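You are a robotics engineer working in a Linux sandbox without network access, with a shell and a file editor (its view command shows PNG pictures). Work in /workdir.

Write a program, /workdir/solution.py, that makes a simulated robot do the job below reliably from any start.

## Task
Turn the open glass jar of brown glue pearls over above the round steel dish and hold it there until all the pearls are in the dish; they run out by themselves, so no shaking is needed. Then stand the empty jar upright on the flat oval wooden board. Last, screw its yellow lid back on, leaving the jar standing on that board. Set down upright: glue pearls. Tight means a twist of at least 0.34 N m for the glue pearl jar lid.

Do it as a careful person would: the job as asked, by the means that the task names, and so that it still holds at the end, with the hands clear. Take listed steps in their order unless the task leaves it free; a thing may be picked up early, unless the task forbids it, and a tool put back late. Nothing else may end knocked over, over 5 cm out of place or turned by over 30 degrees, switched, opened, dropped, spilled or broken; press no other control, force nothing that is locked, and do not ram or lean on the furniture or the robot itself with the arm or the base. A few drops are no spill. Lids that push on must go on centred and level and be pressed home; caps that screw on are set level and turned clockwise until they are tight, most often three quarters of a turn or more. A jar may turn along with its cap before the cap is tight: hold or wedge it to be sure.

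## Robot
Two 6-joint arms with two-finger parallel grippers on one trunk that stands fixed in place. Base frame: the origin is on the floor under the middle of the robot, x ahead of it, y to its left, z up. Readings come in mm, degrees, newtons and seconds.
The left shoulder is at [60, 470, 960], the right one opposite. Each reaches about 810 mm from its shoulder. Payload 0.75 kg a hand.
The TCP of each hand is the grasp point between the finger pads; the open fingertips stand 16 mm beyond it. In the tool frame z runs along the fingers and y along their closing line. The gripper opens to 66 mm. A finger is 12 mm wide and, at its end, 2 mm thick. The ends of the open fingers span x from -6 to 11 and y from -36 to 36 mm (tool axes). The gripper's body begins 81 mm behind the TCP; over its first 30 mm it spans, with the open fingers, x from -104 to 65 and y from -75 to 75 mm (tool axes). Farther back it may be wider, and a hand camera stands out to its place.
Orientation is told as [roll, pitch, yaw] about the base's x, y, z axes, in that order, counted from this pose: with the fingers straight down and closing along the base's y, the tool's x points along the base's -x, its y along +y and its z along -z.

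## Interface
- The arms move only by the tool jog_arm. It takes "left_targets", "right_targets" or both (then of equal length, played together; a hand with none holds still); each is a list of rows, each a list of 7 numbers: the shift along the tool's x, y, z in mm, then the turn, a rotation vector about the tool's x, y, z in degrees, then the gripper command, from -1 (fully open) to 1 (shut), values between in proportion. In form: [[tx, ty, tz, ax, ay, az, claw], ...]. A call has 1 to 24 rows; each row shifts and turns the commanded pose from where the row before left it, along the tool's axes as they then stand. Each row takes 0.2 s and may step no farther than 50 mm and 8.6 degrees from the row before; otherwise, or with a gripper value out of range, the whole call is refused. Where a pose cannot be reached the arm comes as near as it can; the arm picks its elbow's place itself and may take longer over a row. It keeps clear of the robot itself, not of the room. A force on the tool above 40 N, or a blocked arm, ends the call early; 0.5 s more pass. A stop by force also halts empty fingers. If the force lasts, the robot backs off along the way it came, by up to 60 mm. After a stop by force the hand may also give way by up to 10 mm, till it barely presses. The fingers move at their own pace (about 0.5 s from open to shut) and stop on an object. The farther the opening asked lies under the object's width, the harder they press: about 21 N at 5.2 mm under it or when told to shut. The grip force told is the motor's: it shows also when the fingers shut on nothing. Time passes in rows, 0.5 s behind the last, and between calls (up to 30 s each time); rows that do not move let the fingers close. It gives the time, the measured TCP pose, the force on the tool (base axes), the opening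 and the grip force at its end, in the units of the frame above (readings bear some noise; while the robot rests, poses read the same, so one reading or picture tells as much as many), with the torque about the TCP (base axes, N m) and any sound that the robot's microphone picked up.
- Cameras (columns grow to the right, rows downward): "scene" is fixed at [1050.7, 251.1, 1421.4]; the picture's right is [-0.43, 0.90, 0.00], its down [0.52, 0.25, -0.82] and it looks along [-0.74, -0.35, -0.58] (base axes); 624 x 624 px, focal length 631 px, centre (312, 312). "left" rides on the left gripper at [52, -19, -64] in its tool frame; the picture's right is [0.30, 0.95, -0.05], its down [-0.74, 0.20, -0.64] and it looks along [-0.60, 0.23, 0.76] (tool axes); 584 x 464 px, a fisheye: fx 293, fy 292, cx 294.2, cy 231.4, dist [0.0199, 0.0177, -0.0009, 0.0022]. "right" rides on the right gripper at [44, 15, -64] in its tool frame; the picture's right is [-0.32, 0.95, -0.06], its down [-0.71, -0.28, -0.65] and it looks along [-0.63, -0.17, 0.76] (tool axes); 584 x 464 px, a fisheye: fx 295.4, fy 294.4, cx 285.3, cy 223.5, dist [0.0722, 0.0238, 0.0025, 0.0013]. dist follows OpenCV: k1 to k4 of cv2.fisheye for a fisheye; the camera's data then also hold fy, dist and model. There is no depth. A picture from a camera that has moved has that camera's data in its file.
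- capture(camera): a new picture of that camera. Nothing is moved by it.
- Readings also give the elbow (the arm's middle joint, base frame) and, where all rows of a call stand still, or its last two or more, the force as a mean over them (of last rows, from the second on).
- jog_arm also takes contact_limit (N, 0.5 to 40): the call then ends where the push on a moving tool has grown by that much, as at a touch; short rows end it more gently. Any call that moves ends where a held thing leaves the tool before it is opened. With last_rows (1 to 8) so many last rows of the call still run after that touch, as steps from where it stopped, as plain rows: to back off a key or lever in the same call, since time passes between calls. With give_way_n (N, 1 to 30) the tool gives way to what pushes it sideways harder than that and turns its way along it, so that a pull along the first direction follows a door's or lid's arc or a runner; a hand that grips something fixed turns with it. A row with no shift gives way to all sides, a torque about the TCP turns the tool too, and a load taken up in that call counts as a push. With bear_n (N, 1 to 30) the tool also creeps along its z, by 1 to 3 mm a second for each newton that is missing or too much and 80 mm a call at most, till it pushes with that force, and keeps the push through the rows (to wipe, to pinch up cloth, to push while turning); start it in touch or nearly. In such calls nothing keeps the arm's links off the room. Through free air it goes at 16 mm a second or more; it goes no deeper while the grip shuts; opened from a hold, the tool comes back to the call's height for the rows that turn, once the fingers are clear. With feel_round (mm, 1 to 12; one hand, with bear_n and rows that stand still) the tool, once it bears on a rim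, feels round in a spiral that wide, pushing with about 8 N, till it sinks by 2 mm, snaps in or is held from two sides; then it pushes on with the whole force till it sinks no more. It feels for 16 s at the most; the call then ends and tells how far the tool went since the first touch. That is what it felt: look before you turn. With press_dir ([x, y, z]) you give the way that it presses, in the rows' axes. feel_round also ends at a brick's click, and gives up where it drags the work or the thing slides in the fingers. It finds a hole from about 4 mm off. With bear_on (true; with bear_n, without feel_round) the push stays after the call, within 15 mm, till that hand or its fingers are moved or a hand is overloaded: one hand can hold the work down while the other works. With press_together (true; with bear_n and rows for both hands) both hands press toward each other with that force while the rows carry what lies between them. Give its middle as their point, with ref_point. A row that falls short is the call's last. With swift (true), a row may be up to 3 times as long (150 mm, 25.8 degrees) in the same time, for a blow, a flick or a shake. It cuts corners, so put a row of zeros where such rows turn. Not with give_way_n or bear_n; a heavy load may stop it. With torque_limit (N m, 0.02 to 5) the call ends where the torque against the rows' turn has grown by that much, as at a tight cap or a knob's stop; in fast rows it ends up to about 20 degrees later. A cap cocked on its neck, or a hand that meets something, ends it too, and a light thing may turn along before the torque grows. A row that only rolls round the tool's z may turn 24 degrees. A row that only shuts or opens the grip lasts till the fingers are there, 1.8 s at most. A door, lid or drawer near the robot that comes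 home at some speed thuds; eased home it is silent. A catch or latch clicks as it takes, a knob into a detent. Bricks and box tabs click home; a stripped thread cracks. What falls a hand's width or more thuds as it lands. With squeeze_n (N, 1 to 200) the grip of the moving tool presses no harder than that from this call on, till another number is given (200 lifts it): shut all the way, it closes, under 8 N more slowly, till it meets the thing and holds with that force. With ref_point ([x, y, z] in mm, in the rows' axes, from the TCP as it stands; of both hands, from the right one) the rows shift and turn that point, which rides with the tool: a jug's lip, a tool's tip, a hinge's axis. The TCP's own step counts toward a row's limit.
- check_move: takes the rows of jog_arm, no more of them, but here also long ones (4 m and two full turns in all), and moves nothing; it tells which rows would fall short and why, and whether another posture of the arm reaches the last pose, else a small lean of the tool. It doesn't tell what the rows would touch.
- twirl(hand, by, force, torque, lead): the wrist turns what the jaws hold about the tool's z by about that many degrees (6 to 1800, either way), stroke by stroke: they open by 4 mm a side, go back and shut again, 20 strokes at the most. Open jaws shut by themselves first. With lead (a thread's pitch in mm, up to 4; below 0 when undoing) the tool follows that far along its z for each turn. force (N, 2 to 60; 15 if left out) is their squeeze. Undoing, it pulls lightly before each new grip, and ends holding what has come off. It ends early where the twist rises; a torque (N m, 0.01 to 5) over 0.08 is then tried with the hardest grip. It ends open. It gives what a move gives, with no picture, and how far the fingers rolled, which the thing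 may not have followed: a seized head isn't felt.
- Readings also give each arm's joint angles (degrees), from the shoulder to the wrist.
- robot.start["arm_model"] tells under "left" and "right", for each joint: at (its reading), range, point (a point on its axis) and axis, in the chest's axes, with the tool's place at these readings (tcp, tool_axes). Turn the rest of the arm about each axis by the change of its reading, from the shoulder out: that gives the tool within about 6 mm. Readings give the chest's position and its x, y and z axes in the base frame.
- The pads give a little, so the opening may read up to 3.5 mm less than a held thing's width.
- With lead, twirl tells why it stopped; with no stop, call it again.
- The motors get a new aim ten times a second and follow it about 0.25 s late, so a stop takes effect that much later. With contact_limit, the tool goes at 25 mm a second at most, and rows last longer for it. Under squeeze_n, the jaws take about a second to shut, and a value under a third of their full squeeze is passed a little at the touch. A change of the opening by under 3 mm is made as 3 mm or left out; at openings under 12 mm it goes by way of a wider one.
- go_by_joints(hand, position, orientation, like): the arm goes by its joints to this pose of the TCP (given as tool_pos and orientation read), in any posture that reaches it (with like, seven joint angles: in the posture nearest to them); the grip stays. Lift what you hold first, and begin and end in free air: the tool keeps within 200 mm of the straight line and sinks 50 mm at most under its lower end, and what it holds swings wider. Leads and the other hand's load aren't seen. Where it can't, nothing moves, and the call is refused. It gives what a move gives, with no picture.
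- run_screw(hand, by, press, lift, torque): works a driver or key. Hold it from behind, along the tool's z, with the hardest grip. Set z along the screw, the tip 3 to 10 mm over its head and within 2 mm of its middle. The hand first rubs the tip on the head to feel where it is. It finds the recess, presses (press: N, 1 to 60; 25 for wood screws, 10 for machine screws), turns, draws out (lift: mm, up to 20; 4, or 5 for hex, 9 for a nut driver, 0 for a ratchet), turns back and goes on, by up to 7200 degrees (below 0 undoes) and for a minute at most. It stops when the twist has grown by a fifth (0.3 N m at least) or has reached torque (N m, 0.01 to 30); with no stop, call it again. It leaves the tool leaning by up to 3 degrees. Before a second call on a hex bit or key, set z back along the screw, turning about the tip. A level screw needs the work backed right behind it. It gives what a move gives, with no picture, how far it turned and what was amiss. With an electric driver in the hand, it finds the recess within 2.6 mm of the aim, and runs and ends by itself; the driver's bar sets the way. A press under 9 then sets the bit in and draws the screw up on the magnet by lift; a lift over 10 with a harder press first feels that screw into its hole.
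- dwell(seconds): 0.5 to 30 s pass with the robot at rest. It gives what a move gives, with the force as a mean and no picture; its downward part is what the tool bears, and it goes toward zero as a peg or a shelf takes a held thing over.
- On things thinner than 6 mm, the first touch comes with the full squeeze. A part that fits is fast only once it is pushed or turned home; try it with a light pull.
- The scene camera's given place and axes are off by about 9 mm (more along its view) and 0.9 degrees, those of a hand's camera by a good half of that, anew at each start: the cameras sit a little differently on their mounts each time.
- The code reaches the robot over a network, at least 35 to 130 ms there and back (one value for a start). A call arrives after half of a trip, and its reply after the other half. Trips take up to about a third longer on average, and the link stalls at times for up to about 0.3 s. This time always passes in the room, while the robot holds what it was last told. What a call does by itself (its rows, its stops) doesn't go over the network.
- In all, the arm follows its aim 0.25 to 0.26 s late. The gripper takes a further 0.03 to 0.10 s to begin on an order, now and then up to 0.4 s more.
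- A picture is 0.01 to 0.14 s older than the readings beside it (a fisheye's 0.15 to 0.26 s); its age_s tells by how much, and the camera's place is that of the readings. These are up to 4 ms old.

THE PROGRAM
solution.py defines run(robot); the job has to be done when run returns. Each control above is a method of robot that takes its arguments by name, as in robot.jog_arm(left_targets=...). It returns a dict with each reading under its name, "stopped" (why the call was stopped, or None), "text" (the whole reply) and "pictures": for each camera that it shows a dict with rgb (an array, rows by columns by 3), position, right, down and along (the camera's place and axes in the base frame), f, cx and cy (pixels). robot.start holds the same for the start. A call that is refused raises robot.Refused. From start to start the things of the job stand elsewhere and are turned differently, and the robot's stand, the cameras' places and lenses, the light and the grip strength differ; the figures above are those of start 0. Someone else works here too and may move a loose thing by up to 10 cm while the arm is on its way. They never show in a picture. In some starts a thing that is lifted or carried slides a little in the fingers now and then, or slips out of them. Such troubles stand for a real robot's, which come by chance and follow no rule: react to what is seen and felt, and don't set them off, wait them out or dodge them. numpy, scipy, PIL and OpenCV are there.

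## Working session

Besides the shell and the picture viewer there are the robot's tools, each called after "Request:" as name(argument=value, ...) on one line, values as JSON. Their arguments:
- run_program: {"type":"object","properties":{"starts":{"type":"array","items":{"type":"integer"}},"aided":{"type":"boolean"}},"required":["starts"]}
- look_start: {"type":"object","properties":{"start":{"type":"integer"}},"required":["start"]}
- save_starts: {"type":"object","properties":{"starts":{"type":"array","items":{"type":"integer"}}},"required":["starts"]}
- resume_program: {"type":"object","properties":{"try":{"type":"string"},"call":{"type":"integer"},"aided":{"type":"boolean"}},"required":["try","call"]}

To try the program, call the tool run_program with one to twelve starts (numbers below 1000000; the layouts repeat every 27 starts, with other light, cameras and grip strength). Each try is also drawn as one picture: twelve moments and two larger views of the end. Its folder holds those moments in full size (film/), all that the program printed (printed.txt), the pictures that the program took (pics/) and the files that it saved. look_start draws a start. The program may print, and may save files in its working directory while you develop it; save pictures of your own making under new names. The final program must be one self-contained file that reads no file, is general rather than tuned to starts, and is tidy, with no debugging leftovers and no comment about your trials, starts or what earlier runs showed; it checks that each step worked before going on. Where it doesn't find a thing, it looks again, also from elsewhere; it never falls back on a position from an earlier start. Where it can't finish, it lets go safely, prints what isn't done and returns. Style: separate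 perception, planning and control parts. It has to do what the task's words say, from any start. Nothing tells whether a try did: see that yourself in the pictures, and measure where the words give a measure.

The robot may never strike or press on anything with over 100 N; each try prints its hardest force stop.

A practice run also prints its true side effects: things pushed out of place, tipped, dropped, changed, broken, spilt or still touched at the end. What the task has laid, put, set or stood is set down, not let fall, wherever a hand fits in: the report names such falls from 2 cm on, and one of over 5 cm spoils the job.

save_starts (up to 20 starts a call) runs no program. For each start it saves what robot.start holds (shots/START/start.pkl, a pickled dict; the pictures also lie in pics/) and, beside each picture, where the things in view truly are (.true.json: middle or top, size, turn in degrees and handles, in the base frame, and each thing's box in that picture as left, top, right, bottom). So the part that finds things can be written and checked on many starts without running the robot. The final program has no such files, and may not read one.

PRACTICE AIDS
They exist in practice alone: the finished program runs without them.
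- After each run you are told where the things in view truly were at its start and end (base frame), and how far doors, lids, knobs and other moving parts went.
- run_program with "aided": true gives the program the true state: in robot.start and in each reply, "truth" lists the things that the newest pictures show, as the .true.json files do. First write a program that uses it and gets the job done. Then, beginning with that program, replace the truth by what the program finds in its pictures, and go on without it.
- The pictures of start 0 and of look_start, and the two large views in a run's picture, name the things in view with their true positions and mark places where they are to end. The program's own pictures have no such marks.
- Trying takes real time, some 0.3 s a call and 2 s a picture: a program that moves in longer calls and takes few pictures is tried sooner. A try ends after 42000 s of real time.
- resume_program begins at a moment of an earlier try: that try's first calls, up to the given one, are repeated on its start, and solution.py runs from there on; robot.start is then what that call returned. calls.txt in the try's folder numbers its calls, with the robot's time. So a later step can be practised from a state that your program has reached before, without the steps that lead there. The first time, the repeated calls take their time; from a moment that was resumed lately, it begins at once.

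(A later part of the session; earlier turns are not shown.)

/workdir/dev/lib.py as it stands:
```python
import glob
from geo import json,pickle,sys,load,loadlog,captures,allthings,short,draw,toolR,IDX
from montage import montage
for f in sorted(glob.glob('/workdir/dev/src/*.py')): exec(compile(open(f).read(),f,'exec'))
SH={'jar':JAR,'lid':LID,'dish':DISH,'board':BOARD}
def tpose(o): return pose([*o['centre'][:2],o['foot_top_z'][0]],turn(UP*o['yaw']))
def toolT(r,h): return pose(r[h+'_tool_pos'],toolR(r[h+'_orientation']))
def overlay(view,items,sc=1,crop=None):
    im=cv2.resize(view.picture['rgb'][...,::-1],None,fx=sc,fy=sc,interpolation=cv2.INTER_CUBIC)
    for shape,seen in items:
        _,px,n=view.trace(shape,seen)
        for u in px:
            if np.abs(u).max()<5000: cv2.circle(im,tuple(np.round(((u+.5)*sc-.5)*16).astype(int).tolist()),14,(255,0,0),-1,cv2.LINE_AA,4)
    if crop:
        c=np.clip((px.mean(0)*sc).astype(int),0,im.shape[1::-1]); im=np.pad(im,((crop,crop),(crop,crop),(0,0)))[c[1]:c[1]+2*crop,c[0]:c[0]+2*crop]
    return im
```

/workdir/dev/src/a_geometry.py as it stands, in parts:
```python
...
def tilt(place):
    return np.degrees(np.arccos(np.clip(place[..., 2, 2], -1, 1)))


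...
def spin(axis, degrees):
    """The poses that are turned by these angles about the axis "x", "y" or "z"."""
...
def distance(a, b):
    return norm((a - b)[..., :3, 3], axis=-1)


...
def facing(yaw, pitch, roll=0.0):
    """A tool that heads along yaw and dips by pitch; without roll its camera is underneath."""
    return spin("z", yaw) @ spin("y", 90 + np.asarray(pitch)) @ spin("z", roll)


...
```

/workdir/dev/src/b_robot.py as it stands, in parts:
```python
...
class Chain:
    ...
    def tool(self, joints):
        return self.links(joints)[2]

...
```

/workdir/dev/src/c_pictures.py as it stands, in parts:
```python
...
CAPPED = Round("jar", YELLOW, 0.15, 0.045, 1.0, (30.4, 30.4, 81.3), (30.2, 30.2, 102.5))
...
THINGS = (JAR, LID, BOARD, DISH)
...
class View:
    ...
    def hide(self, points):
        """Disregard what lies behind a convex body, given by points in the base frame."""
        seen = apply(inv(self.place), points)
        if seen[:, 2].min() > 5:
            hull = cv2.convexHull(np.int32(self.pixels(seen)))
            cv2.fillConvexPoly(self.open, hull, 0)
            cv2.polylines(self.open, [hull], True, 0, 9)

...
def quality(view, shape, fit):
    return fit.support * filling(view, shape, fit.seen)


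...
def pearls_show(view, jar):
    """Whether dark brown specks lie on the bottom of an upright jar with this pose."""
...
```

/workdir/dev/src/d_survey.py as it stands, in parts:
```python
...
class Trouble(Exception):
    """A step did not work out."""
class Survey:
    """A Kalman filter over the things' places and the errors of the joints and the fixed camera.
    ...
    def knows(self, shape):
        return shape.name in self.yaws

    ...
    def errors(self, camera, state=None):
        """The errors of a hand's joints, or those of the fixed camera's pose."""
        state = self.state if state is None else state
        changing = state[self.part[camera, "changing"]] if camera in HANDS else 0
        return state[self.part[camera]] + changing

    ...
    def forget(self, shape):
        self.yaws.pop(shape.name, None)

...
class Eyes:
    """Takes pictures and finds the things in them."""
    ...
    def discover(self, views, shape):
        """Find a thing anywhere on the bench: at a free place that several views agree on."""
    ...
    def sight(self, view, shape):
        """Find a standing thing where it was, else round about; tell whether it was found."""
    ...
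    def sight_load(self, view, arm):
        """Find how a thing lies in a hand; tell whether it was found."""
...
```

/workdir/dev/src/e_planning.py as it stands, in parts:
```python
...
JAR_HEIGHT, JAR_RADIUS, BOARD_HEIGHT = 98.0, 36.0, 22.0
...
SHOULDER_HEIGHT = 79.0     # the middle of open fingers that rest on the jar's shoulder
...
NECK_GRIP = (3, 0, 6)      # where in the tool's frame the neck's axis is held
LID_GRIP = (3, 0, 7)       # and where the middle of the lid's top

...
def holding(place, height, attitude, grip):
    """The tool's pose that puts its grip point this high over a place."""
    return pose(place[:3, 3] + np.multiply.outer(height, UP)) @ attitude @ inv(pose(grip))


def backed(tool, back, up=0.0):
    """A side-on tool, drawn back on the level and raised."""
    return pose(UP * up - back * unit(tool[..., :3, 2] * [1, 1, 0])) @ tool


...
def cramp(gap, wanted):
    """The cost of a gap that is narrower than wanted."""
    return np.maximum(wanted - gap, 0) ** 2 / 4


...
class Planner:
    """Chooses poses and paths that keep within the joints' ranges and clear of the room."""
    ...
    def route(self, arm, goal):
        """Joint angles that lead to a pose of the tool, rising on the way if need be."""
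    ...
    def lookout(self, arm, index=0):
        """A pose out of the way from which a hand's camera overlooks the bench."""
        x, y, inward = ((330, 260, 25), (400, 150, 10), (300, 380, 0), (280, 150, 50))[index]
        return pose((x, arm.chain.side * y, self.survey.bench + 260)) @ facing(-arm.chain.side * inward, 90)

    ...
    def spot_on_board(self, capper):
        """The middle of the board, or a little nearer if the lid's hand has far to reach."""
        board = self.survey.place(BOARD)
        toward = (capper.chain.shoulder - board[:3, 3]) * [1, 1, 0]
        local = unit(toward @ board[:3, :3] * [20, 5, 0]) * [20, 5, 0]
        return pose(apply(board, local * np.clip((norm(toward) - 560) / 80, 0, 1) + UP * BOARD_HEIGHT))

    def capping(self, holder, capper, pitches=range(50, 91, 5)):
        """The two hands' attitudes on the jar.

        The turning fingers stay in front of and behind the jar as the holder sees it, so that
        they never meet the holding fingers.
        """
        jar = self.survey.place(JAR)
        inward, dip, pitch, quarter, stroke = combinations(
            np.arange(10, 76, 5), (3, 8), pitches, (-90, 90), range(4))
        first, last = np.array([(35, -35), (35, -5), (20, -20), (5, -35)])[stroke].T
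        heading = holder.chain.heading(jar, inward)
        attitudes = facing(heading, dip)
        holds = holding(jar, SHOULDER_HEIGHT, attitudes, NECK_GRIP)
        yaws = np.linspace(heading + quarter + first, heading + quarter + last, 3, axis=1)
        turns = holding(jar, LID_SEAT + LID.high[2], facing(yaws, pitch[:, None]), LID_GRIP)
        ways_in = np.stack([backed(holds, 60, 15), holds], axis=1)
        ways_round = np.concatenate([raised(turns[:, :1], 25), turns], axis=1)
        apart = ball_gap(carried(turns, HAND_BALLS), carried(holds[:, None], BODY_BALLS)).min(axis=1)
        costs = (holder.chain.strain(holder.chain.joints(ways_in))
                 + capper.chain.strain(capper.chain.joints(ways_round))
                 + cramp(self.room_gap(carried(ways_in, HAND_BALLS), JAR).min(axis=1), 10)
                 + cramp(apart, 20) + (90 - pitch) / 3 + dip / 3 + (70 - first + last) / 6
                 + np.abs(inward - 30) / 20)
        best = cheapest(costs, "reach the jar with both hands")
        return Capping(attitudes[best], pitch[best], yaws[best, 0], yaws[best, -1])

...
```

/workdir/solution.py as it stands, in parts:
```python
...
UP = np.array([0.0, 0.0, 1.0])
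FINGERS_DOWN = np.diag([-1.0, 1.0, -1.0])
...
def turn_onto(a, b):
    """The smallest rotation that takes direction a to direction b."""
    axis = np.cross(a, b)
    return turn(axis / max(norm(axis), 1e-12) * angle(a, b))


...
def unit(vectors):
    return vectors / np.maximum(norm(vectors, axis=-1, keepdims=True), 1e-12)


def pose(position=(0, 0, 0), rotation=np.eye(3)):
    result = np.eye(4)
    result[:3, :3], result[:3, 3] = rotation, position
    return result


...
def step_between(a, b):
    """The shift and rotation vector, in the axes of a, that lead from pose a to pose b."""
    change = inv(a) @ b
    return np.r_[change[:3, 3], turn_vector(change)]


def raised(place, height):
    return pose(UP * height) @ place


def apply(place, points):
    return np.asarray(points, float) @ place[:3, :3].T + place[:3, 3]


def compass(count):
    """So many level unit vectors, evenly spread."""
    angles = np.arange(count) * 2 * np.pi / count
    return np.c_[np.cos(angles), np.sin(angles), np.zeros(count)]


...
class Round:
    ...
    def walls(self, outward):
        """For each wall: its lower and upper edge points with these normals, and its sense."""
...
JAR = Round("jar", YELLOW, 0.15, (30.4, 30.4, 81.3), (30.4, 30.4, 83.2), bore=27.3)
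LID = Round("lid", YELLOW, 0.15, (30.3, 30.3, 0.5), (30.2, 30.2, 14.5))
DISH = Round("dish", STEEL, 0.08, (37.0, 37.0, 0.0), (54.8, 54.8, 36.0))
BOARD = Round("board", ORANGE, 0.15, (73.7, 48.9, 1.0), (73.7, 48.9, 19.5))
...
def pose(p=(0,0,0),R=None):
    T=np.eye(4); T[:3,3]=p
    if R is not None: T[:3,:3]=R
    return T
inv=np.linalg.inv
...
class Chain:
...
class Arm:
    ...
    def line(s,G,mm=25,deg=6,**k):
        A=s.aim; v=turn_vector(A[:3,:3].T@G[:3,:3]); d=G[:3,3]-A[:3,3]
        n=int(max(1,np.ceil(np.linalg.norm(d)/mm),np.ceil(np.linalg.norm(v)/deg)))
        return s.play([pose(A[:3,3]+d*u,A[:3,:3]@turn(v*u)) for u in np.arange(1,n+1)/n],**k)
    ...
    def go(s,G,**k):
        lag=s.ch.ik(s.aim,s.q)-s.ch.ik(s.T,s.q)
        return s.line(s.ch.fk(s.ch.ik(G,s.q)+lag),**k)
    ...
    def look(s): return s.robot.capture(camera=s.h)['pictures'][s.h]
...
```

```bash
cd /workdir && cat runs/015_start1/printed.txt | cut -c1-170 | head -20; cat runs/010_start1/printed.txt | cut -c1-260 | head -40; cat runs/018_start1/printed.txt | cut -c1-230 | head -50
```

```text
left 80 [562.6 329.8 870.6] [ 8. 10. 13. 17.] [ 0.18  0.   -0.15 -1.08  0.01  0.56] [0.12 0.29 0.32 0.11 0.24 0.33]
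left 60 [614.4 322.3 880.5] [13. 16. 21. 21.] [ 0.12 -0.2   0.09 -0.99 -0.13  0.36] [0.18 0.4  0.44 0.07 0.22 0.28]
left 50 [629.8 317.6 875.4] [14. 20. 21. 22.] [ 0.16 -0.85  0.28 -0.92 -0.19  0.3 ] [0.15 0.37 0.33 0.07 0.23 0.4 ]
left 40 [647.5 309.4 893.3] [23. 26. 29. 29.] [ 0.16 -0.55  0.58 -0.89 -0.44  0.17] [0.16 0.44 0.58 0.08 0.38 0.32]
left 30 [654.5 308.2 876.9] [25. 27. 29. 33.] [ 0.13 -2.25  1.2  -0.85 -0.72  0.07] [0.15 0.48 0.76 0.05 0.42 0.32]
left 22 [663.8 306.  892.2] [17. 22. 23. 24.] [ 0.11 -1.91  1.84 -0.89 -1.1   0.12] [0.15 1.07 1.48 0.06 0.79 0.33]
Traceback (most recent call last):
  File "solution.py", line 482, in run
    try: _run(r)
         ~~~~^^^
  File "solution.py", line 463, in run
    A.line(G@nudge(rng.uniform(-1,1,6)*[2,6,4,0,0,20])); F.append(norm(A.r[h+'_force'])); lag.append(A.ch.ik(A.aim,A.q)-A.q)
                                                                                                     ~~~~~~~~~~~~~~~~~~^~~~
TypeError: unsupported operand type(s) for -: 'NoneType' and 'float'
123.1 [456.3, 77.1, 929.4] [2.5, -3.0, -75.1] [11.4, -12.3, 17.8] [0.19, 0.84, 0.08] 59.7  | [([455.0, 75.0, 917.0], -96.0, 2), ([457.0, 75.0, 870.0], -5.0, 2)] 269.0
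124.3 [458.6, 75.9, 926.4] [4.8, -1.7, -105.3] [10.6, -12.2, 20.1] [0.27, 0.86, 0.09] 60.0  | [([458.0, 74.0, 917.0], -127.0, 1), ([459.0, 74.0, 869.0], -10.0, 1)] 243.0
125.5 [459.6, 75.5, 925.0] [5.3, 1.1, -135.0] [9.3, -10.9, 24.1] [0.38, 0.58, 0.12] 60.0  | [([459.0, 74.0, 916.0], -157.0, 0), ([459.0, 74.0, 869.0], -11.0, 0)] 214.0
126.7 [460.5, 75.0, 923.8] [4.5, 3.9, -165.1] [1.1, -2.9, 22.6] [0.0, 0.1, 0.08] 60.0  | [([460.0, 73.0, 916.0], 172.0, 0), ([460.0, 73.0, 869.0], -11.0, 0)] 183.0
127.9 [461.3, 75.1, 922.0] [1.9, 5.8, 164.9] [2.1, -5.0, 27.9] [0.26, 0.24, 0.1] 59.3  | [([460.0, 73.0, 915.0], 141.0, 0), ([460.0, 73.0, 869.0], -12.0, 0)] 153.0
131.8 [464.0, 83.1, 907.7] [-4.3, 1.3, 84.0] [-8.7, 10.6, 14.3] [0.02, 0.32, -0.1] 66.1  | [([463.0, 80.0, 917.0], 59.0, 4), ([465.0, 83.0, 871.0], -93.0, 4)] 152.0
132.8 [464.0, 82.7, 907.7] [-4.3, 1.4, 84.2] [3.5, -1.0, 17.8] [0.46, 0.55, -0.15] 65.7  | [([463.0, 80.0, 917.0], 60.0, 4), ([465.0, 82.0, 871.0], -93.0, 4)] 153.0
134.0 [464.5, 77.6, 907.4] [-5.6, -0.4, 54.9] [-0.8, 0.0, 22.6] [0.6, 0.65, 0.03] 65.7  | [([463.0, 76.0, 917.0], 30.0, 3), ([466.0, 75.0, 870.0], -122.0, 3)] 152.0
135.2 [458.5, 71.4, 905.9] [-4.9, -2.8, 24.9] [3.3, -7.3, 26.9] [0.79, 0.51, 0.29] 66.1  | [([459.0, 68.0, 916.0], 1.0, 0), ([459.0, 68.0, 869.0], -152.0, 0)] 153.0
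136.5 [463.9, 72.6, 906.6] [-3.4, -5.7, -4.2] [-12.5, 10.3, 16.2] [-0.64, -0.33, 0.3] 65.7  | [([464.0, 69.0, 916.0], -27.0, 0), ([464.0, 69.0, 869.0], -179.0, 0)] 152.0
137.8 [466.4, 72.7, 905.0] [-0.1, -7.1, -34.5] [-9.1, 7.1, 20.8] [-0.2, -0.14, 0.29] 65.4  | [([468.0, 68.0, 916.0], -51.0, 0), ([468.0, 68.0, 869.0], 157.0, 0)] 152.0
139.0 [461.8, 64.4, 904.1] [2.9, -7.2, -65.0] [0.7, -5.3, 25.3] [-0.07, 0.6, 0.17] 66.1  | [([462.0, 58.0, 916.0], -79.0, 2), ([464.0, 58.0, 870.0], 129.0, 2)] 152.0
140.2 [455.0, 59.1, 904.6] [5.4, -5.2, -95.2] [-5.3, -5.0, 30.2] [-0.46, 0.75, 0.26] 66.1  | [([453.0, 54.0, 917.0], -109.0, 5), ([455.0, 51.0, 871.0], 99.0, 5)] 152.0
141.4 [450.4, 58.4, 905.1] [6.5, -1.9, -125.8] [-2.4, -8.1, 31.3] [-0.1, 0.92, 0.21] 66.1  | [([448.0, 55.0, 918.0], -139.0, 7), ([448.0, 49.0, 872.0], 69.0, 7)] 152.0
142.6 [457.5, 66.5, 906.7] [6.1, 2.7, -155.8] [-12.7, 9.0, 20.0] [-0.17, 0.34, 0.03] 66.1  | [([459.0, 65.0, 919.0], -170.0, 15), ([450.0, 58.0, 874.0], 38.0, 15)] 152.0
143.8 [463.9, 66.2, 906.9] [4.5, 6.6, 174.8] [2.2, -5.4, 27.2] [-0.13, 0.45, 0.05] 66.1  | [([469.0, 63.0, 918.0], 159.0, 21), ([453.0, 63.0, 875.0], 9.0, 21)] 150.0
relax [453.4, 76.9, 929.1] [2.6, -1.4, -96.2] [-18.  15.  -5.] -0.01 -0.25 59.7 63.1  | [([452.0, 75.0, 917.0], -117.0, 2), ([454.0, 75.0, 870.0], -11.0, 2)] 254.0
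see lid 0.88 [456.09  79.75 928.36] [-2.26  4.48] in hand [-0.11 -3.16 22.9 ]
exact 5 [ 0.34  1.04 -0.53] [-0.04 -0.18 -0.01]
see lid 0.88 [454.6   77.76 925.62] [-5.22  3.51] in hand [ 2.83 -3.11 24.26]
exact 3 [-1.   -0.15 -0.22] [ 0.27  0.25 -0.67]
shut [455.1, 74.0, 930.8] [0.8, 1.3, -57.9] [ 18. -19.   9.] -0.08 0.0 60.0 62.3  | [([453.0, 74.0, 917.0], -114.0, 1), ([453.0, 74.0, 869.0], -12.0, 1)] 258.0
turn [454.4, 73.9, 930.5] [0.3, 1.4, -85.1] [ 1. -1.  0.] 0.08 -0.32 60.0 61.9  | [([452.0, 75.0, 917.0], -141.0, 0), ([453.0, 74.0, 869.0], -12.0, 0)] 231.0
turn [453.3, 74.1, 930.2] [-0.3, 1.4, -113.0] [ 6. -6.  1.] 0.09 -0.34 60.0 61.9  | [([452.0, 75.0, 916.0], -169.0, 0), ([453.0, 74.0, 869.0], -12.0, 0)] 203.0
turn [452.6, 74.7, 929.6] [-0.9, 1.1, -141.2] [ 21. -22.   8.] 0.09 -0.3 60.0 61.9  | [([452.0, 75.0, 916.0], 163.0, 0), ([452.0, 75.0, 869.0], -12.0, 0)] 175.0
see lid 0.6 [456.07  71.19 924.12] [ 3.63 -5.13] in hand [21.2   0.81  0.98]
see lid 0.94 [457.12  77.25 924.82] [2.63 1.97] in hand [ 3.5   2.95 20.08]
exact 3 [ 0.09 -0.03  1.28] [-0.15 -0.01 -0.01]
see lid 0.89 [454.32  77.07 926.32] [-3.86  2.78] in hand [ 4.58 -1.63 21.8 ]
exact 0 [-0.02  0.98 -0.19] [-0.07 -0.31  0.15]
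shut [453.4, 74.9, 932.2] [0.9, 1.1, -57.0] [-14.  13.  -8.] -0.04 -0.34 60.0 61.9  | [([451.0, 76.0, 916.0], 163.0, 0), ([451.0, 76.0, 869.0], -12.0, 0)] 175.0
turn [452.1, 74.6, 931.7] [0.1, 1.5, -84.2] [ 20. -21.   3.] 0.13 -0.13 60.0 61.6  | [([450.0, 76.0, 916.0], 136.0, 0), ([450.0, 76.0, 869.0], -12.0, 0)] 148.0
turn [451.5, 75.2, 932.9] [-0.6, 1.5, -112.4] [-20.  21. -12.] 0.13 -0.27 60.0 61.6  | [([450.0, 76.0, 917.0], 108.0, 1), ([450.0, 76.0, 870.0], -12.0, 1)] 120.0
turn [451.2, 74.9, 931.1] [-0.9, 1.1, -140.1] [ 23. -22.   2.] 0.23 -0.48 60.0 60.8  | [([451.0, 75.0, 915.0], 80.0, 1), ([450.0, 76.0, 869.0], -13.0, 0)] 93.0
see lid 0.6 [454.83  72.47 923.33] [ 4.33 -4.55] in hand [19.54  0.77  1.79]
see lid 0.93 [454.68  78.38 925.76] [2.43 2.21] in hand [ 3.17 -0.5  24.6 ]
exact 1 [ 0.75 -0.68 -0.39] [ 0.05 -0.11  0.4 ]
see lid 0.96 [452.66  78.22 922.41] [-2.91  2.64] in hand [ 5.12 -1.2  24.98]
exact 2 [-0.34  1.2  -0.58] [0.1  0.16 0.17]
shut [451.2, 75.8, 927.6] [0.5, 1.4, -57.1] [-4.  5. -5.] 0.07 -0.39 60.0 60.8  | [([449.0, 77.0, 915.0], 80.0, 0), ([449.0, 77.0, 869.0], -13.0, 0)] 93.0
STOP 48 200.8 [451.2, 75.7, 927.6] [0.5, 1.5, -62.5] F [-1.3, 1.4, -0.4] [-0.1, 0.04, -0.37] w 60.0 21.9 stopped in row 3 (left hand): the torque grew by the amount asked; the commanded pose is now the measured one
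turn [451.2, 75.7, 927.6] [0.5, 1.5, -62.5] [-1.  1. -0.] -0.37 0.01 60.0 60.8 the torque grew by the amount asked; the commanded pose is n | [([449.0, 77.0, 915.0], 75.0, 0), ([449.0, 77.0, 869.0], -13.0, 0)] 88.0
see lid 0.61 [452.05  73.   923.98] [ 0.06 -7.78] in hand [19.97  0.15  1.05]
see lid 0.92 [450.68  79.84 923.6 ] [-2.59  3.25] in hand [ 3.51 -1.64 16.51]
exact 7 [0.19 0.55 0.61] [-0.09 -0.09  0.03]
see lid 0.92 [450.67  79.4  923.39] [-2.68  2.86] in hand [ 3.39 -0.81 22.85]
exact 7 [ 0.39 -0.82 -1.08] [-0.04 -0.17  0.08]
shut [450.7, 75.3, 927.5] [0.7, 0.9, -57.1] [ 22. -20.   6.] 0.0 -0.1 59.7 60.8  | [([447.0, 78.0, 915.0], 75.0, 0), ([447.0, 78.0, 869.0], -13.0, 0)] 88.0
STOP 73 221.7 [449.8, 73.7, 927.5] [0.4, 0.6, -77.8] F [-2.7, 3.1, -0.2] [-0.55, -0.14, -0.41] w 59.3 22.2 stopped in row 7 (left hand): the torque grew by the amount asked; the commanded pose is now the measured one
turn [449.8, 73.7, 927.5] [0.4, 0.6, -77.8] [-3.  3. -0.] -0.41 -0.09 59.3 60.4 the torque grew by the amount asked; the commanded pose is n | [([447.0, 77.0, 915.0], 55.0, 0), ([447.0, 77.0, 869.0], -12.0, 0)] 67.0
see lid 0.53 [450.05  73.37 924.03] [-0.41 -8.04] in hand [19.21  0.17  0.17]
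see lid 0.92 [447.18  81.9  924.28] [-0.87  1.65] in hand [ 6.13 -3.44  7.36]
STOP 84 230.8 [452.5, 83.1, 935.8] [1.2, 1.8, -57.4] F [-10.3, 11.3, -4.8] [-0.45, -0.23, -0.22] w 65.7 0.0 stopped in row 1 (left hand): the force on the tool passed its limit at 40 N (the readings are from after the stop) (hand 
exact 7 [ 3.77  4.59 -8.33] [1.02 0.41 0.54]
see lid 0.92 [452.88  78.15 930.09] [-1.62  2.18] in hand [-4.63 -3.08  7.77]
STOP 89 234.6 [455.3, 81.4, 942.1] [1.4, 1.4, -57.6] F [13.5, -11.9, 5.6] [0.0, 0.14, -0.19] w 65.7 0.0 stopped in row 2 (left hand): the force on the tool passed its limit at 40 N (the readings are from after the stop) (hand on t
exact 7 [ 1.98  2.35 -0.26] [ 0.41 -0.13 -0.17]
shut [453.8, 76.0, 935.5] [1.0, 1.3, -57.4] [-12.  33.  -0.] -0.57 0.33 59.3 63.1  | [([456.0, 70.0, 922.0], 55.0, 2), ([454.0, 69.0, 876.0], -13.0, 2)] 68.0
turn [447.7, 67.4, 935.2] [0.3, 0.8, -82.9] [-8. 23.  0.] 0.29 -0.57 58.9 61.2  | [([447.0, 61.0, 921.0], 30.0, 9), ([444.0, 67.0, 876.0], -37.0, 9)] 67.0
STOP 100 246.9 [448.2, 65.9, 934.7] [0.5, 0.3, -88.8] F [-10.2, 13.0, 0.1] [-0.32, -0.46, -0.57] w 58.9 21.9 stopped in row 4 (left hand): the torque grew by the amount asked; the commanded pose is now the measured one
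turn [448.2, 65.9, 934.7] [0.5, 0.3, -88.8] [-10.  13.   0.] -0.57 0.01 58.9 60.8 the torque grew by the amount asked; the commanded pose is n | [([447.0, 59.0, 921.0], 24.0, 9), ([445.0, 66.0, 876.0], -40.0, 9)] 64.0
see lid 0.58 [449.82  58.65 930.36] [ 1.32 -6.38] in hand [ 16.31   1.08 -11.86]
dwell [448.1, 65.9, 934.7] [0.5, 0.2, -88.8] [-10.  13.  -0.] -0.55 0.02 58.9 60.8  | [([447.0, 59.0, 921.0], 25.0, 9), ([445.0, 66.0, 876.0], -40.0, 9)] 65.0
[]
```

```bash
cd /workdir/dev && cat > src/f_control.py <<'E'
# ======================================================================================
# Control
# ======================================================================================

class Arm:
    """Moves one arm. Poses are true ones: the survey tells how far the readings are off."""
    PLAY = np.array([0.06, 0.65, 0.15, 0.2, 0.1, 0.1])  # how far friction holds each joint back

    def __init__(self, robot, hand, survey, arms):
        self.robot, self.hand, self.survey, self.arms = robot, hand, survey, arms
        self.chain = Chain(hand)
        self.read(robot.start)
        self.aim = self.chain.tool(self.joints_read)
        self.drag = np.zeros(6)
        self.free_lag = np.zeros(6)
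        self.claw = -1.0
        self.load = None  # the shape in the hand, and its pose in the tool's frame

    def read(self, reply):
        angles = Rotation.from_euler("xyz", reply[self.hand + "_orientation"], degrees=True)
        self.joints_read = self.chain.joints(pose(reply[self.hand + "_tool_pos"], angles.as_matrix() @ FINGERS_DOWN))
        self.opening = reply[self.hand + "_opening"]
        self.torque = np.array(reply[self.hand + "_torque"])

    @property
    def joints(self):
        return self.joints_read + self.survey.errors(self.hand)

    @property
    def place(self):
        return self.chain.tool(self.joints)

    @property
    def lag(self):
        return self.chain.joints(self.aim) - self.joints_read

    def send(self, aims, **options):
        """Command these poses one after the other; tell why the arm stopped early, if it did."""
        for first in range(0, len(aims), 24):
            rows = []
            for aim in aims[first:first + 24]:
                rows.append([*step_between(self.aim, aim).tolist(), self.claw])
                self.aim = aim
            reply = self.robot.jog_arm(**{self.hand + "_targets": rows}, **options)
            for arm in self.arms.values():
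                arm.read(reply)
            if reply["stopped"]:
                self.aim, self.drag = self.chain.tool(self.joints_read), np.zeros(6)
                self.free_lag = np.zeros(6)
                return reply["stopped"]
        return None

    def play(self, aims, **options):
        stopped = self.send(aims, **options)
        if stopped:
            raise Trouble(stopped)

    def follow(self, path):
        """Go along these joint angles, commanding ahead of each joint by its play."""
        joints, command, aims = self.joints, self.joints_read + self.lag, [self.aim]
        for following in path:
            drag = np.clip(self.drag + (following - joints) / 0.08, -1, 1)
            command = command + following - joints + self.PLAY * (drag - self.drag)
            joints, self.drag = following, drag
            aims.extend(line(aims[-1], self.chain.tool(command), 45, 8))
        self.play(aims[1:])

    def move(self, goal, stride=15.0):
        """Go straight to a pose, by this much in each row."""
        path = self.chain.joints(line(self.place, goal, stride))
        if np.abs(np.diff([self.joints, *path], axis=0)).max() > 45 or path[:, 2].min() < 25:
            raise Trouble(f"the {self.hand} arm can't go straight there")
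        self.follow(path)

    def settle(self, goal, stride=10.0, tolerance=1.2):
        """Go to a pose in free air and make up for the soft joints; tell how far off it ends."""
        self.move(goal, stride)
        owed = 0.0
        for _ in range(8):
            before = self.place
            if distance(before, goal) < tolerance or owed > 7:
                break
            self.move(goal, stride)
            owed += max(distance(before, goal) - distance(before, self.place), -owed)
        self.free_lag = self.lag - self.PLAY * self.drag
        return distance(self.place, goal)

    def relax(self, press=0.0):
        """Take the strain out of the arm, but for aiming this much lower than it is."""
        self.drag = np.zeros(6)
        self.play(line(self.aim, raised(self.chain.tool(self.joints_read + self.free_lag), -press)))

    def shut(self, squeeze=200):
        self.claw = 1.0
        self.play([self.aim] * 3, squeeze_n=squeeze)

    def open(self):
        self.claw, self.load = -1.0, None
        self.play([self.aim] * 2)

    def wait(self, seconds):
        reply = self.robot.dwell(seconds=seconds)
        for arm in self.arms.values():
            arm.read(reply)

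    def seat(self):
        """Bear down and feel round till what the hand holds sinks into its seat."""
        self.send([self.aim] * 4, bear_n=10, feel_round=6, press_dir=(-self.place[2, :3]).tolist())

    def twist(self):
        """The torque against a clockwise turn about the vertical, from the last joint alone."""
        axis = self.chain.tool(self.joints_read)[:3, 2]
        return self.torque @ axis / axis[2]


E
cat > src/g_task.py <<'E'
# ======================================================================================
# The job
# ======================================================================================

NECK_WIDTHS, LID_WIDTHS, SHOULDER_WIDTHS = (50.0, 57.5), (56.5, 62.5), (61.0, 66.5)
TIGHT = 0.6  # N m as read: the twist asked for, the joint's friction and a margin


class Job:
    def __init__(self, robot):
        self.survey, self.arms = Survey(), {}
        for hand in HANDS:
            self.arms[hand] = Arm(robot, hand, self.survey, self.arms)
        self.eyes = Eyes(robot, self.survey, self.arms)
        self.planner = Planner(self.survey, self.arms)
        self.pourer = self.capper = self.capping = None

    def travel(self, arm, goal):
        arm.follow(self.planner.route(arm, goal))

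    def see(self, camera, *shapes):
        """Look for these things with one camera; tell whether the first was found."""
        view = self.eyes.look(camera)
        load = camera in self.arms and self.arms[camera].load
        if load and load[0] is LID:
            view.hide(apply(self.arms[camera].place @ load[1], np.vstack(next(LID.walls(compass(24)))[:2])))
        return [self.eyes.sight(view, shape) for shape in shapes][0]

    def find_things(self):
        views = [self.eyes.look(hand) for hand in HANDS]
        for index in range(4):
            for arm in self.arms.values():
                self.travel(arm, self.planner.lookout(arm, index))
            views += [self.eyes.look(camera) for camera in ("scene", *HANDS)]
            for shape in THINGS:
                if not self.survey.knows(shape):
                    self.eyes.discover(views, shape)
            missing = [shape.name for shape in THINGS if not self.survey.knows(shape)]
            if not missing:
                break
        else:
            raise Trouble("not found: " + ", ".join(missing))
        self.pourer, self.capper = self.arms.values()
        if self.survey.place(DISH)[1, 3] < self.survey.place(LID)[1, 3]:
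            self.pourer, self.capper = self.capper, self.pourer

    def close_in(self, arm, shape, plan, stages):
        """Bring a hand to its planned pose on a thing by stages, looking again at each."""
        for _ in range(4):
            planned_for, goal = self.survey.place(shape), plan()
            self.travel(arm, stages[0](goal))
            self.see(arm.hand, shape)
            for stage in (*stages[1:], np.array, np.array):
                shift = (self.survey.place(shape) - planned_for)[:3, 3]
                if norm(shift) > 20:
                    break
                arm.settle(stage(pose(shift) @ goal))
                seen = self.see(arm.hand, shape)
                if not seen:
                    self.see("scene", shape)
            else:
                shift = (self.survey.place(shape) - planned_for)[:3, 3]
                if distance(arm.place, pose(shift) @ goal) < 3.5:
                    return
            arm.move(stages[0](goal))
        raise Trouble(f"the {arm.hand} hand didn't get to the {shape.name}")

    def check_load(self, arm):
        shape = arm.load[0]
        least, most = NECK_WIDTHS if shape is JAR else LID_WIDTHS
        if not least < arm.opening < most:
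            raise Trouble(f"the {shape.name} isn't in the grip")
        return self.eyes.sight_load(self.eyes.look(arm.hand), arm)

    def grip(self, arm, shape):
        arm.shut()
        arm.load = shape, inv(arm.place) @ self.survey.place(shape)
        self.check_load(arm)
        self.survey.forget(shape)

    def take_jar(self):
        arm = self.pourer
        self.close_in(arm, JAR, lambda: self.planner.take_jar(arm),
                      [lambda grip: backed(grip, 70, 90), lambda grip: backed(grip, 40, 10)])
        self.grip(arm, JAR)
        arm.move(raised(arm.place, 50), 8)
        self.check_load(arm)

    def pour(self):
        arm = self.pourer
        self.see("scene", DISH)
        for _ in range(4):
            dish = self.survey.place(DISH)
            self.travel(arm, self.planner.pour(arm, 163)[0])
            self.check_load(arm)
            self.see(arm.hand, DISH)
            self.see("scene", DISH)
            if distance(dish, self.survey.place(DISH)) < 15:
                break
        path = self.planner.pour(arm, 163)
        arm.settle(path[0], tolerance=3)
        arm.follow(arm.chain.joints(path[:18]))
        arm.settle(path[17], tolerance=3)
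        for first in range(17, len(path) - 1, 7):
            slow = [p for a, b in zip(path[first:first + 7], path[first + 1:]) for p in line(a, b, 20, 2.4)]
            arm.follow(arm.chain.joints(np.array(slow)))
            self.eyes.look(arm.hand)
        arm.wait(4)
        self.eyes.look(arm.hand)
        self.eyes.look("scene")
        arm.follow(arm.chain.joints(path[::-1]))
        self.check_load(arm)

    def stand_jar(self):
        arm = self.pourer
        self.see("scene", BOARD)
        self.see(self.capper.hand, BOARD)

        def goal():
            return self.planner.stand_jar(arm, self.planner.spot_on_board(self.capper))

        for _ in range(4):
            board = self.survey.place(BOARD)
            self.travel(arm, raised(goal(), 35))
            self.check_load(arm)
            self.see(arm.hand, BOARD)
            self.see("scene", BOARD)
            if distance(board, self.survey.place(BOARD)) < 15:
                break
        arm.settle(raised(goal(), 12), tolerance=2)
        view = self.eyes.look(arm.hand)
        self.eyes.sight_load(view, arm)
        self.eyes.sight(view, BOARD)
        print("pearls", pearls_show(view, arm.place @ arm.load[1]))
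        self.set_down(arm, goal(), BOARD_HEIGHT)
        arm.move(backed(arm.place, 50, 10), 8)
        if not self.see(arm.hand, JAR):
            raise Trouble("the jar doesn't stand on the board")
        arm.move(backed(arm.place, 40, 60))

    def set_down(self, arm, goal, height):
        """Lower a load till it is borne, then let go."""
        arm.move(raised(goal, 2), 4)
        owed = 0.0
        for _ in range(10):
            before = arm.place
            arm.move(raised(before, -3))
            owed = max(owed + 3 - (before - arm.place)[2, 3], 0)
            if owed > 7:
                break
        else:
            raise Trouble("nothing bears the " + arm.load[0].name)
        arm.relax(1)
        shape, held = arm.load
        self.survey.put(shape, arm.place @ held, height, 5)
        arm.open()

    def take_lid(self):
        arm = self.capper
        self.capping = self.planner.capping(self.pourer, arm)
        self.close_in(arm, LID, lambda: self.planner.take_lid(arm, self.capping.pitch),
                      [lambda grip: raised(grip, 100), lambda grip: raised(grip, 25)])
        self.grip(arm, LID)
        arm.move(raised(arm.place, 45), 8)
        self.check_load(arm)

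    def hold_jar(self):
        arm = self.pourer
        self.close_in(arm, JAR, lambda: holding(self.survey.place(JAR), SHOULDER_HEIGHT + 10, self.capping.hold, HOLD_GRIP),
                      [lambda hold: backed(hold, 90, 15), lambda hold: backed(hold, 45, 3)])
        arm.move(raised(arm.place, -15), 3)
        arm.shut(15)
        self.see(arm.hand, JAR)
        self.eyes.look("scene")

    def set_lid(self):
        arm = self.capper

        def goal(height, back=0.0):
            attitude, held = facing(self.capping.first_yaw, self.capping.pitch), arm.load[1]
            level = pose(rotation=turn_onto((attitude @ held)[:3, 2], UP)) @ attitude
            return (pose(-back * unit(level[:3, 0] * [1, 1, 0]))
                    @ holding(self.survey.place(JAR), JAR_HEIGHT + height, level, held[:3, 3]))

        self.travel(arm, goal(60, 35))
        self.check_load(arm)
        self.see(arm.hand, JAR)
        arm.settle(goal(18, 22), tolerance=3)
        self.see(arm.hand, JAR)
        arm.settle(goal(8))
        self.check_load(arm)
        arm.settle(goal(3), 4)
        arm.seat()
        arm.load = None
        self.see(arm.hand, CAPPED)

    def screw(self):
        arm, plan = self.capper, self.capping

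        def at(yaws):
            return holding(self.survey.place(JAR), CAPPED.high[2], facing(yaws, plan.pitch), LID_GRIP)

        tight = 0
        for _ in range(14):
            axis, start = pose(self.survey.place(JAR)[:3, 3]), arm.place
            for turned in np.arange(10, plan.first_yaw - plan.last_yaw + 1, 10):
                arm.follow(arm.chain.joints(axis @ spin("z", np.array([5, 0]) - turned) @ inv(axis) @ raised(start, -1)))
                if arm.twist() > TIGHT:
                    tight += 1
                    break
            arm.open()
            if tight == 2:
                break
            self.see(arm.hand, CAPPED)
            arm.follow(arm.chain.joints(at(np.linspace(plan.first_yaw - turned, plan.first_yaw, 12))))
            self.see(arm.hand, CAPPED)
            arm.settle(at(plan.first_yaw), tolerance=1.5)
            arm.shut()
        arm.move(raised(arm.place, 50), 6)
        self.pourer.relax()
        self.pourer.open()
        self.pourer.move(backed(self.pourer.place, 70, 6), 6)
        for arm in (self.capper, self.pourer):
            self.travel(arm, self.planner.lookout(arm))
        print(self.see("scene", CAPPED))


def run(robot):
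    job = Job(robot)
    for step in (job.find_things, job.take_jar, job.pour, job.stand_jar, job.take_lid, job.hold_jar, job.set_lid, job.screw):
        step()
E
python3 - <<'E'
p='src/e_planning.py'; s=open(p).read()
s=s.replace("LID_GRIP = (3, 0, 7)       # and where the middle of the lid's top","HOLD_GRIP = (3, 0, 8)      # where the shoulder's\nLID_GRIP = (3, 0, 7)       # and where the middle of the lid's top")
s=s.replace("(3, 8), pitches","(0, 3), pitches").replace("SHOULDER_HEIGHT, attitudes, NECK_GRIP","SHOULDER_HEIGHT, attitudes, HOLD_GRIP").replace("cramp(apart, 20)","cramp(apart, 15)").replace("JAR).min(axis=1), 10)","JAR).min(axis=1), 6)")
open(p,'w').write(s)
E
cat > rec.py <<'E'


# ---- development recorder ----
import pickle as _pk, functools as _ft
np.set_printoptions(precision=1,suppress=True,linewidth=220)
_N={'glue pearl jar':'jar','screw dish':'dish','oval beech plaque':'board','glue pearl jar lid':'lid'}
_G=dict(truth={},views=[],ev=[])
class _Rec:
    def __init__(s, robot):
        s.r=robot; s.start=robot.start; s.Refused=robot.Refused; s.log=[('start',{},robot.start)]; s.note(robot.start)
    def note(s,o): _G['truth'].update({_N.get(t['name'],t['name']):t for t in o.get('truth',[])})
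    def __getattr__(s, n):
        f=getattr(s.r,n)
        def g(**k):
            try: o=f(**k)
            except s.r.Refused as e:
                print('REFUSED',n,e); raise
            s.log.append((n,k,o)); s.note(o)
            if o.get('stopped'): _p('STOP',o['stopped'][:230],{a:b for a,b in o.items() if 'went' in a})
            for l in o.get('text','').split('\n'):
                if 'sound' in l or 'heard' in l or 'thud' in l: _p('SOUND',l[:150])
            return o
        return g
def _p(*a): print(f"[{len(_G['r'].log)-1}]",*a)
def _tr(*names): return ' '.join(f"{n}{[int(x) for x in t['centre']]}y{t['yaw']:.0f}t{t['tilt']}" for n,t in _G['truth'].items() if n in names)
def _wrap(cls,name,after=None,before=None):
    f=getattr(cls,name)
    @_ft.wraps(f)
    def g(*a,**k):
        if before: before(*a,**k)
        r=f(*a,**k)
        if after: after(r,*a,**k)
        return r
    setattr(cls,name,g)
def _look(v,e,camera,*a,**k): v.cam=camera; v.call=len(_G['r'].log)-1; v.idx=len(_G['views']); _G['views'].append(v)
_wrap(Eyes,'look',_look)
def _learn(ok,S,v,sh,f):
    W=v.place@f.seen; t=_G['truth'].get(sh.name); P=S.place(sh)[:3,3]
    _G['ev'].append((v.idx,'learn',[k for k,x in globals().items() if x is sh][0],f.seen,ok))
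    _p(f"  {v.cam[0]}#{v.idx} {sh.name} {'ok' if ok else 'REJ'} v{f.in_view:.2f} s{f.support:.2f} q{quality(v,sh,f):.2f} top",apply(W,UP*sh.high[2])-UP*sh.high[2],'n',np.degrees(W[:2,2]),'->',P,'err',P-[*t['centre'][:2],t['foot_top_z'][0]] if t else '')
_wrap(Survey,'learn',_learn)
def _sight(ok,e,v,sh,*a,**k):
    if not ok:
        _p(f'  {v.cam[0]}#{v.idx} {sh.name} NOT SEEN'); _G['ev'].append((v.idx,'miss',[k for k,x in globals().items() if x is sh][0],inv(v.place)@e.survey.place(sh),False))
_wrap(Eyes,'sight',_sight)
def _load(ok,e,v,arm):
    sh,H=arm.load; W=arm.place@H; _G['ev'].append((v.idx,'load',[k for k,x in globals().items() if x is sh][0],inv(v.place)@W,ok))
    _p(f"  {v.cam[0]}#{v.idx} load {sh.name} {'ok' if ok else 'NOT SEEN'} w{arm.opening}",apply(H,UP*(94 if sh is JAR else 14.5)),f'pitch {tilt(H)-90:.1f} roll {np.degrees(H[1,2]):.1f} tilt {tilt(W):.1f}',_tr(sh.name))
_wrap(Eyes,'sight_load',_load)
def _st(tag):
    def f(r,arm,*a,**k):
        R=[x[2] for x in _G['r'].log if 't' in x[2]][-1]
        _p(f"{tag} {arm.hand[0]} t{R['t']:.0f}",'' if r is None else round(float(r),2),arm.place[:3,3],'F',np.round(R[arm.hand+'_force']).astype(int),'w',[x.opening for x in arm.arms.values()],_tr('jar','lid'))
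    return f
for _n in('settle','shut','open','relax','seat','twist'): _wrap(Arm,_n,_st(_n))
for _n in('find_things','take_jar','pour','stand_jar','take_lid','hold_jar','set_lid','screw'): _wrap(Job,_n,None,lambda *a,_n=_n,**k:_p('=====',_n))
_run=run
def run(robot):
    r=_G['r']=_Rec(robot)
    try: _run(r)
    finally:
        _pk.dump([(n,k,{a:b for a,b in o.items() if a!='pictures'}) for n,k,o in r.log],open('log.pkl','wb'))
        _pk.dump(([(v.cam,v.call,{a:b for a,b in v.picture.items() if a!='rgb'},v.place,np.packbits(v.open)) for v in _G['views']],_G['ev']),open('views.pkl','wb'))
E
cat > mk.sh <<'E'
cd /workdir/dev; if [ "$1" = final ]; then cat src/*.py > ../solution.py; else cat src/*.py rec.py > ../solution.py; fi; python3 -m py_compile ../solution.py; rm -rf ../__pycache__
E
sh mk.sh; python3 t21.py | sed 's/pitch.*stand//' ; ls ../runs/018_start1/pics | head -5; df -h /workdir | tail -1
```

```text
0  [59, 78, 31, 89] cap 50 40 [68, 137, 43, -146] [60, 61] 0.4
1  [74, 89, 37, 73] cap 80 40 [84, 142, 51, -154] [58, 61] 0.3
2  [105, 106, 41, 49] cap 90 70 [107, 130, 67, -156] [57, 56] 0.3
3  [59, 81, 31, 86] cap 75 40 [63, 129, 46, -139] [58, 62] 0.3
4  [104, 105, 41, 50] cap 90 70 [106, 130, 67, -155] [53, 51] 0.3
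5  [89, 99, 38, 60] cap 90 70 [91, 129, 61, -149] [75, 74] 0.3
6  [66, 83, 37, 81] cap 90 70 [70, 123, 52, -137] [74, 74] 0.4
7  [57, -79, 37, -86] cap 70 40 [61, -121, 50, 133] [65, 58] 0.3
8  [68, 84, 37, 79] cap 65 40 [79, 141, 48, -151] [59, 63] 0.3
9  [85, 94, 38, 66] cap 90 70 [89, 127, 59, -146] [97, 96] 0.3
10  [66, -84, 37, -79] cap 70 40 [74, -132, 50, 144] [60, 55] 0.3
11  [77, 90, 37, 71] cap 80 40 [81, 126, 56, -143] [59, 64] 0.3
12  [86, -95, 38, -64] cap 65 40 [93, -136, 57, 152] [65, 56] 0.4
13  [60, 79, 37, 85] cap 70 40 [75, 148, 43, -156] [59, 60] 0.4
14  [72, 88, 37, 74] cap 85 70 [84, 151, 48, -160] [57, 61] 0.4
15  [80, 91, 37, 70] cap 90 70 [84, 127, 57, -144] [59, 58] 0.4
16  [86, 97, 38, 63] cap 90 70 [89, 128, 60, -147] [79, 78] 0.3
17  [83, 95, 37, 65] cap 90 70 [85, 128, 59, -146] [94, 93] 0.3
18  [85, 96, 38, 63] cap 90 70 [87, 128, 59, -147] [71, 70] 0.3
19  [75, 90, 37, 71] cap 85 70 [87, 151, 50, -160] [55, 59] 0.3
20  [95, 100, 39, 58] cap 75 40 [101, 137, 61, -155] [60, 67] 0.3
21  [50, -67, 20, -106] cap 65 40 [57, -142, 35, 147] [58, 59] 0.3
22  [57, 77, 31, 91] cap 90 70 [58, 119, 48, -130] [89, 88] 0.3
23  [61, 80, 37, 85] cap 75 40 [76, 148, 43, -156] [57, 58] 0.3
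24  [75, 90, 37, 71] cap 65 40 [85, 142, 51, -154] [58, 63] 0.4
25  [67, 84, 37, 79] cap 90 70 [71, 124, 53, -138] [76, 75] 0.3
26  [94, 100, 39, 58] cap 90 70 [96, 129, 62, -150] [71, 70] 0.3
160_scene.json
160_scene.png
164_left.json
164_left.png
172_left.json
/dev/vda        252G  1.9G   80G   3% /
```

Request:
run_program(starts=[1], aided=true)

```text
start 1: the program ran to its end; ended at 290 s after 228 calls; force stops 0; side effects: none; picture: runs/019_start1/film.png
truly, at the start (base frame, mm): glue pearl jar middle [336.0, -169.0, 847.0], turned 7.0 degrees; screw dish middle [458.0, -232.0, 816.0], turned 113.0 degrees; oval beech plaque middle [453.0, 75.0, 809.0], turned 111.0 degrees; glue pearl jar lid middle [418.0, 257.0, 805.0], turned -52.0 degrees; turner wax stick middle [566.0, -13.0, 808.0], turned 142.0 degrees
truly, at the end (base frame, mm): glue pearl jar middle [459.0, 76.0, 869.0], turned -5.0 degrees; screw dish middle [458.0, -232.0, 816.0], turned 113.0 degrees; oval beech plaque middle [453.0, 75.0, 809.0], turned 111.0 degrees; glue pearl jar lid middle [459.0, 76.0, 914.0], turned 50.0 degrees; crepe rubber cleaning stick middle [625.0, 268.0, 815.0], turned 96.0 degrees; turner wax stick middle [566.0, -13.0, 808.0], turned 142.0 degrees
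 lid[462, 76, 915]y111t1
[199] twist l t248 0.04 [469.9  74.1 930.7] F [  9 -10   0] w [60.0, 60.8] jar[461, 75, 870]y1t1 lid[462, 76, 915]y100t1
[200] twist l t249 0.27 [470.1  74.9 930.8] F [ 11 -11   0] w [60.0, 60.8] jar[461, 75, 870]y1t2 lid[462, 76, 915]y92t2
[201] open l t250  [469.7  75.4 930.6] F [ 10 -10   1] w [66.1, 60.8] jar[461, 75, 870]y1t2 lid[462, 76, 915]y92t2
[202]   l#56 jar ok v0.64 s0.78 q0.78 top [471.   73.5 820.9] n [ 2.9 -3.2] -> [469.8  75.4 822.7] err [8.8 0.4 3.7]
[204]   l#57 jar ok v0.67 s0.94 q0.94 top [468.8  76.6 822.7] n [1.6 2.7] -> [469.4  76.  822.6] err [8.4 1.  3.6]
[207] settle l t256 0.64 [470.5  76.  932.5] F [ 8 -8 -2] w [66.1, 60.8] jar[461, 75, 870]y1t2 lid[462, 76, 915]y92t2
[208] shut l t257  [470.6  75.8 932.7] F [ 8 -8 -1] w [59.7, 60.8] jar[461, 75, 870]y1t2 lid[462, 76, 915]y92t2
[209] twist l t258 0.15 [471.1  74.4 932.3] F [ 19 -20   2] w [59.7, 60.4] jar[461, 74, 870]y3t1 lid[462, 75, 915]y85t1
[210] twist l t259 0.38 [470.5  74.8 932. ] F [ 19 -21   2] w [59.7, 60.4] jar[461, 75, 870]y2t2 lid[461, 76, 915]y75t2
[211] twist l t260 0.63 [469.5  74.7 931.7] F [ 17 -18   0] w [59.7, 60.4] jar[459, 75, 870]y-2t2 lid[460, 76, 915]y65t2
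[212] open l t262  [469.5  74.7 931.7] F [ 13 -13  -1] w [66.1, 60.4] jar[459, 75, 870]y-2t2 lid[460, 76, 915]y65t2
[213]   l#58 jar ok v0.62 s0.87 q0.87 top [470.   76.1 823.9] n [7.8 3.5] -> [470.8  75.7 822.8] err [11.8  0.7  3.8]
[215]   l#59 jar ok v0.78 s0.82 q0.82 top [469.8  75.7 821.8] n [0.8 1.6] -> [470.4  75.9 822.7] err [11.4  0.9  3.7]
[216] settle l t266 1.23 [472.7  75.8 933.7] F [-6  9  0] w [66.1, 60.4] jar[459, 75, 870]y-2t1 lid[460, 76, 915]y65t1
[217] shut l t267  [472.6  75.6 933.4] F [ 6 -4  8] w [60.0, 60.4] jar[459, 75, 870]y-2t1 lid[460, 76, 915]y65t1
[218] twist l t268 0.6 [472.1  74.4 932.6] F [ 15 -17   6] w [60.0, 60.4] jar[459, 75, 869]y-5t1 lid[459, 75, 915]y58t1
[219] twist l t269 0.85 [472.   75.6 932.5] F [ 12 -13   6] w [60.0, 60.4] jar[458, 76, 870]y-8t1 lid[459, 77, 915]y47t1
[220] open l t270  [471.7  75.2 932.4] F [ 5 -5  0] w [66.1, 60.4] jar[458, 76, 870]y-8t1 lid[459, 77, 915]y47t1
[222] relax r t274  [461.5  75.4 910.5] F [-12 -12   2] w [66.1, 60.0] jar[458, 77, 870]y-7t1 lid[458, 77, 915]y48t1
[223] open r t275  [462.5  75.2 910.3] F [-10 -11   2] w [66.1, 66.1] jar[459, 76, 869]y-7t0 lid[459, 76, 914]y48t0
[228]   s#60 jar ok v1.00 s1.00 q0.89 top [459.4  84.6 811.9] n [-0.5  1.9] -> [466.1  73.9 823.4] err [ 7.1 -2.1  3.4]
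True
```

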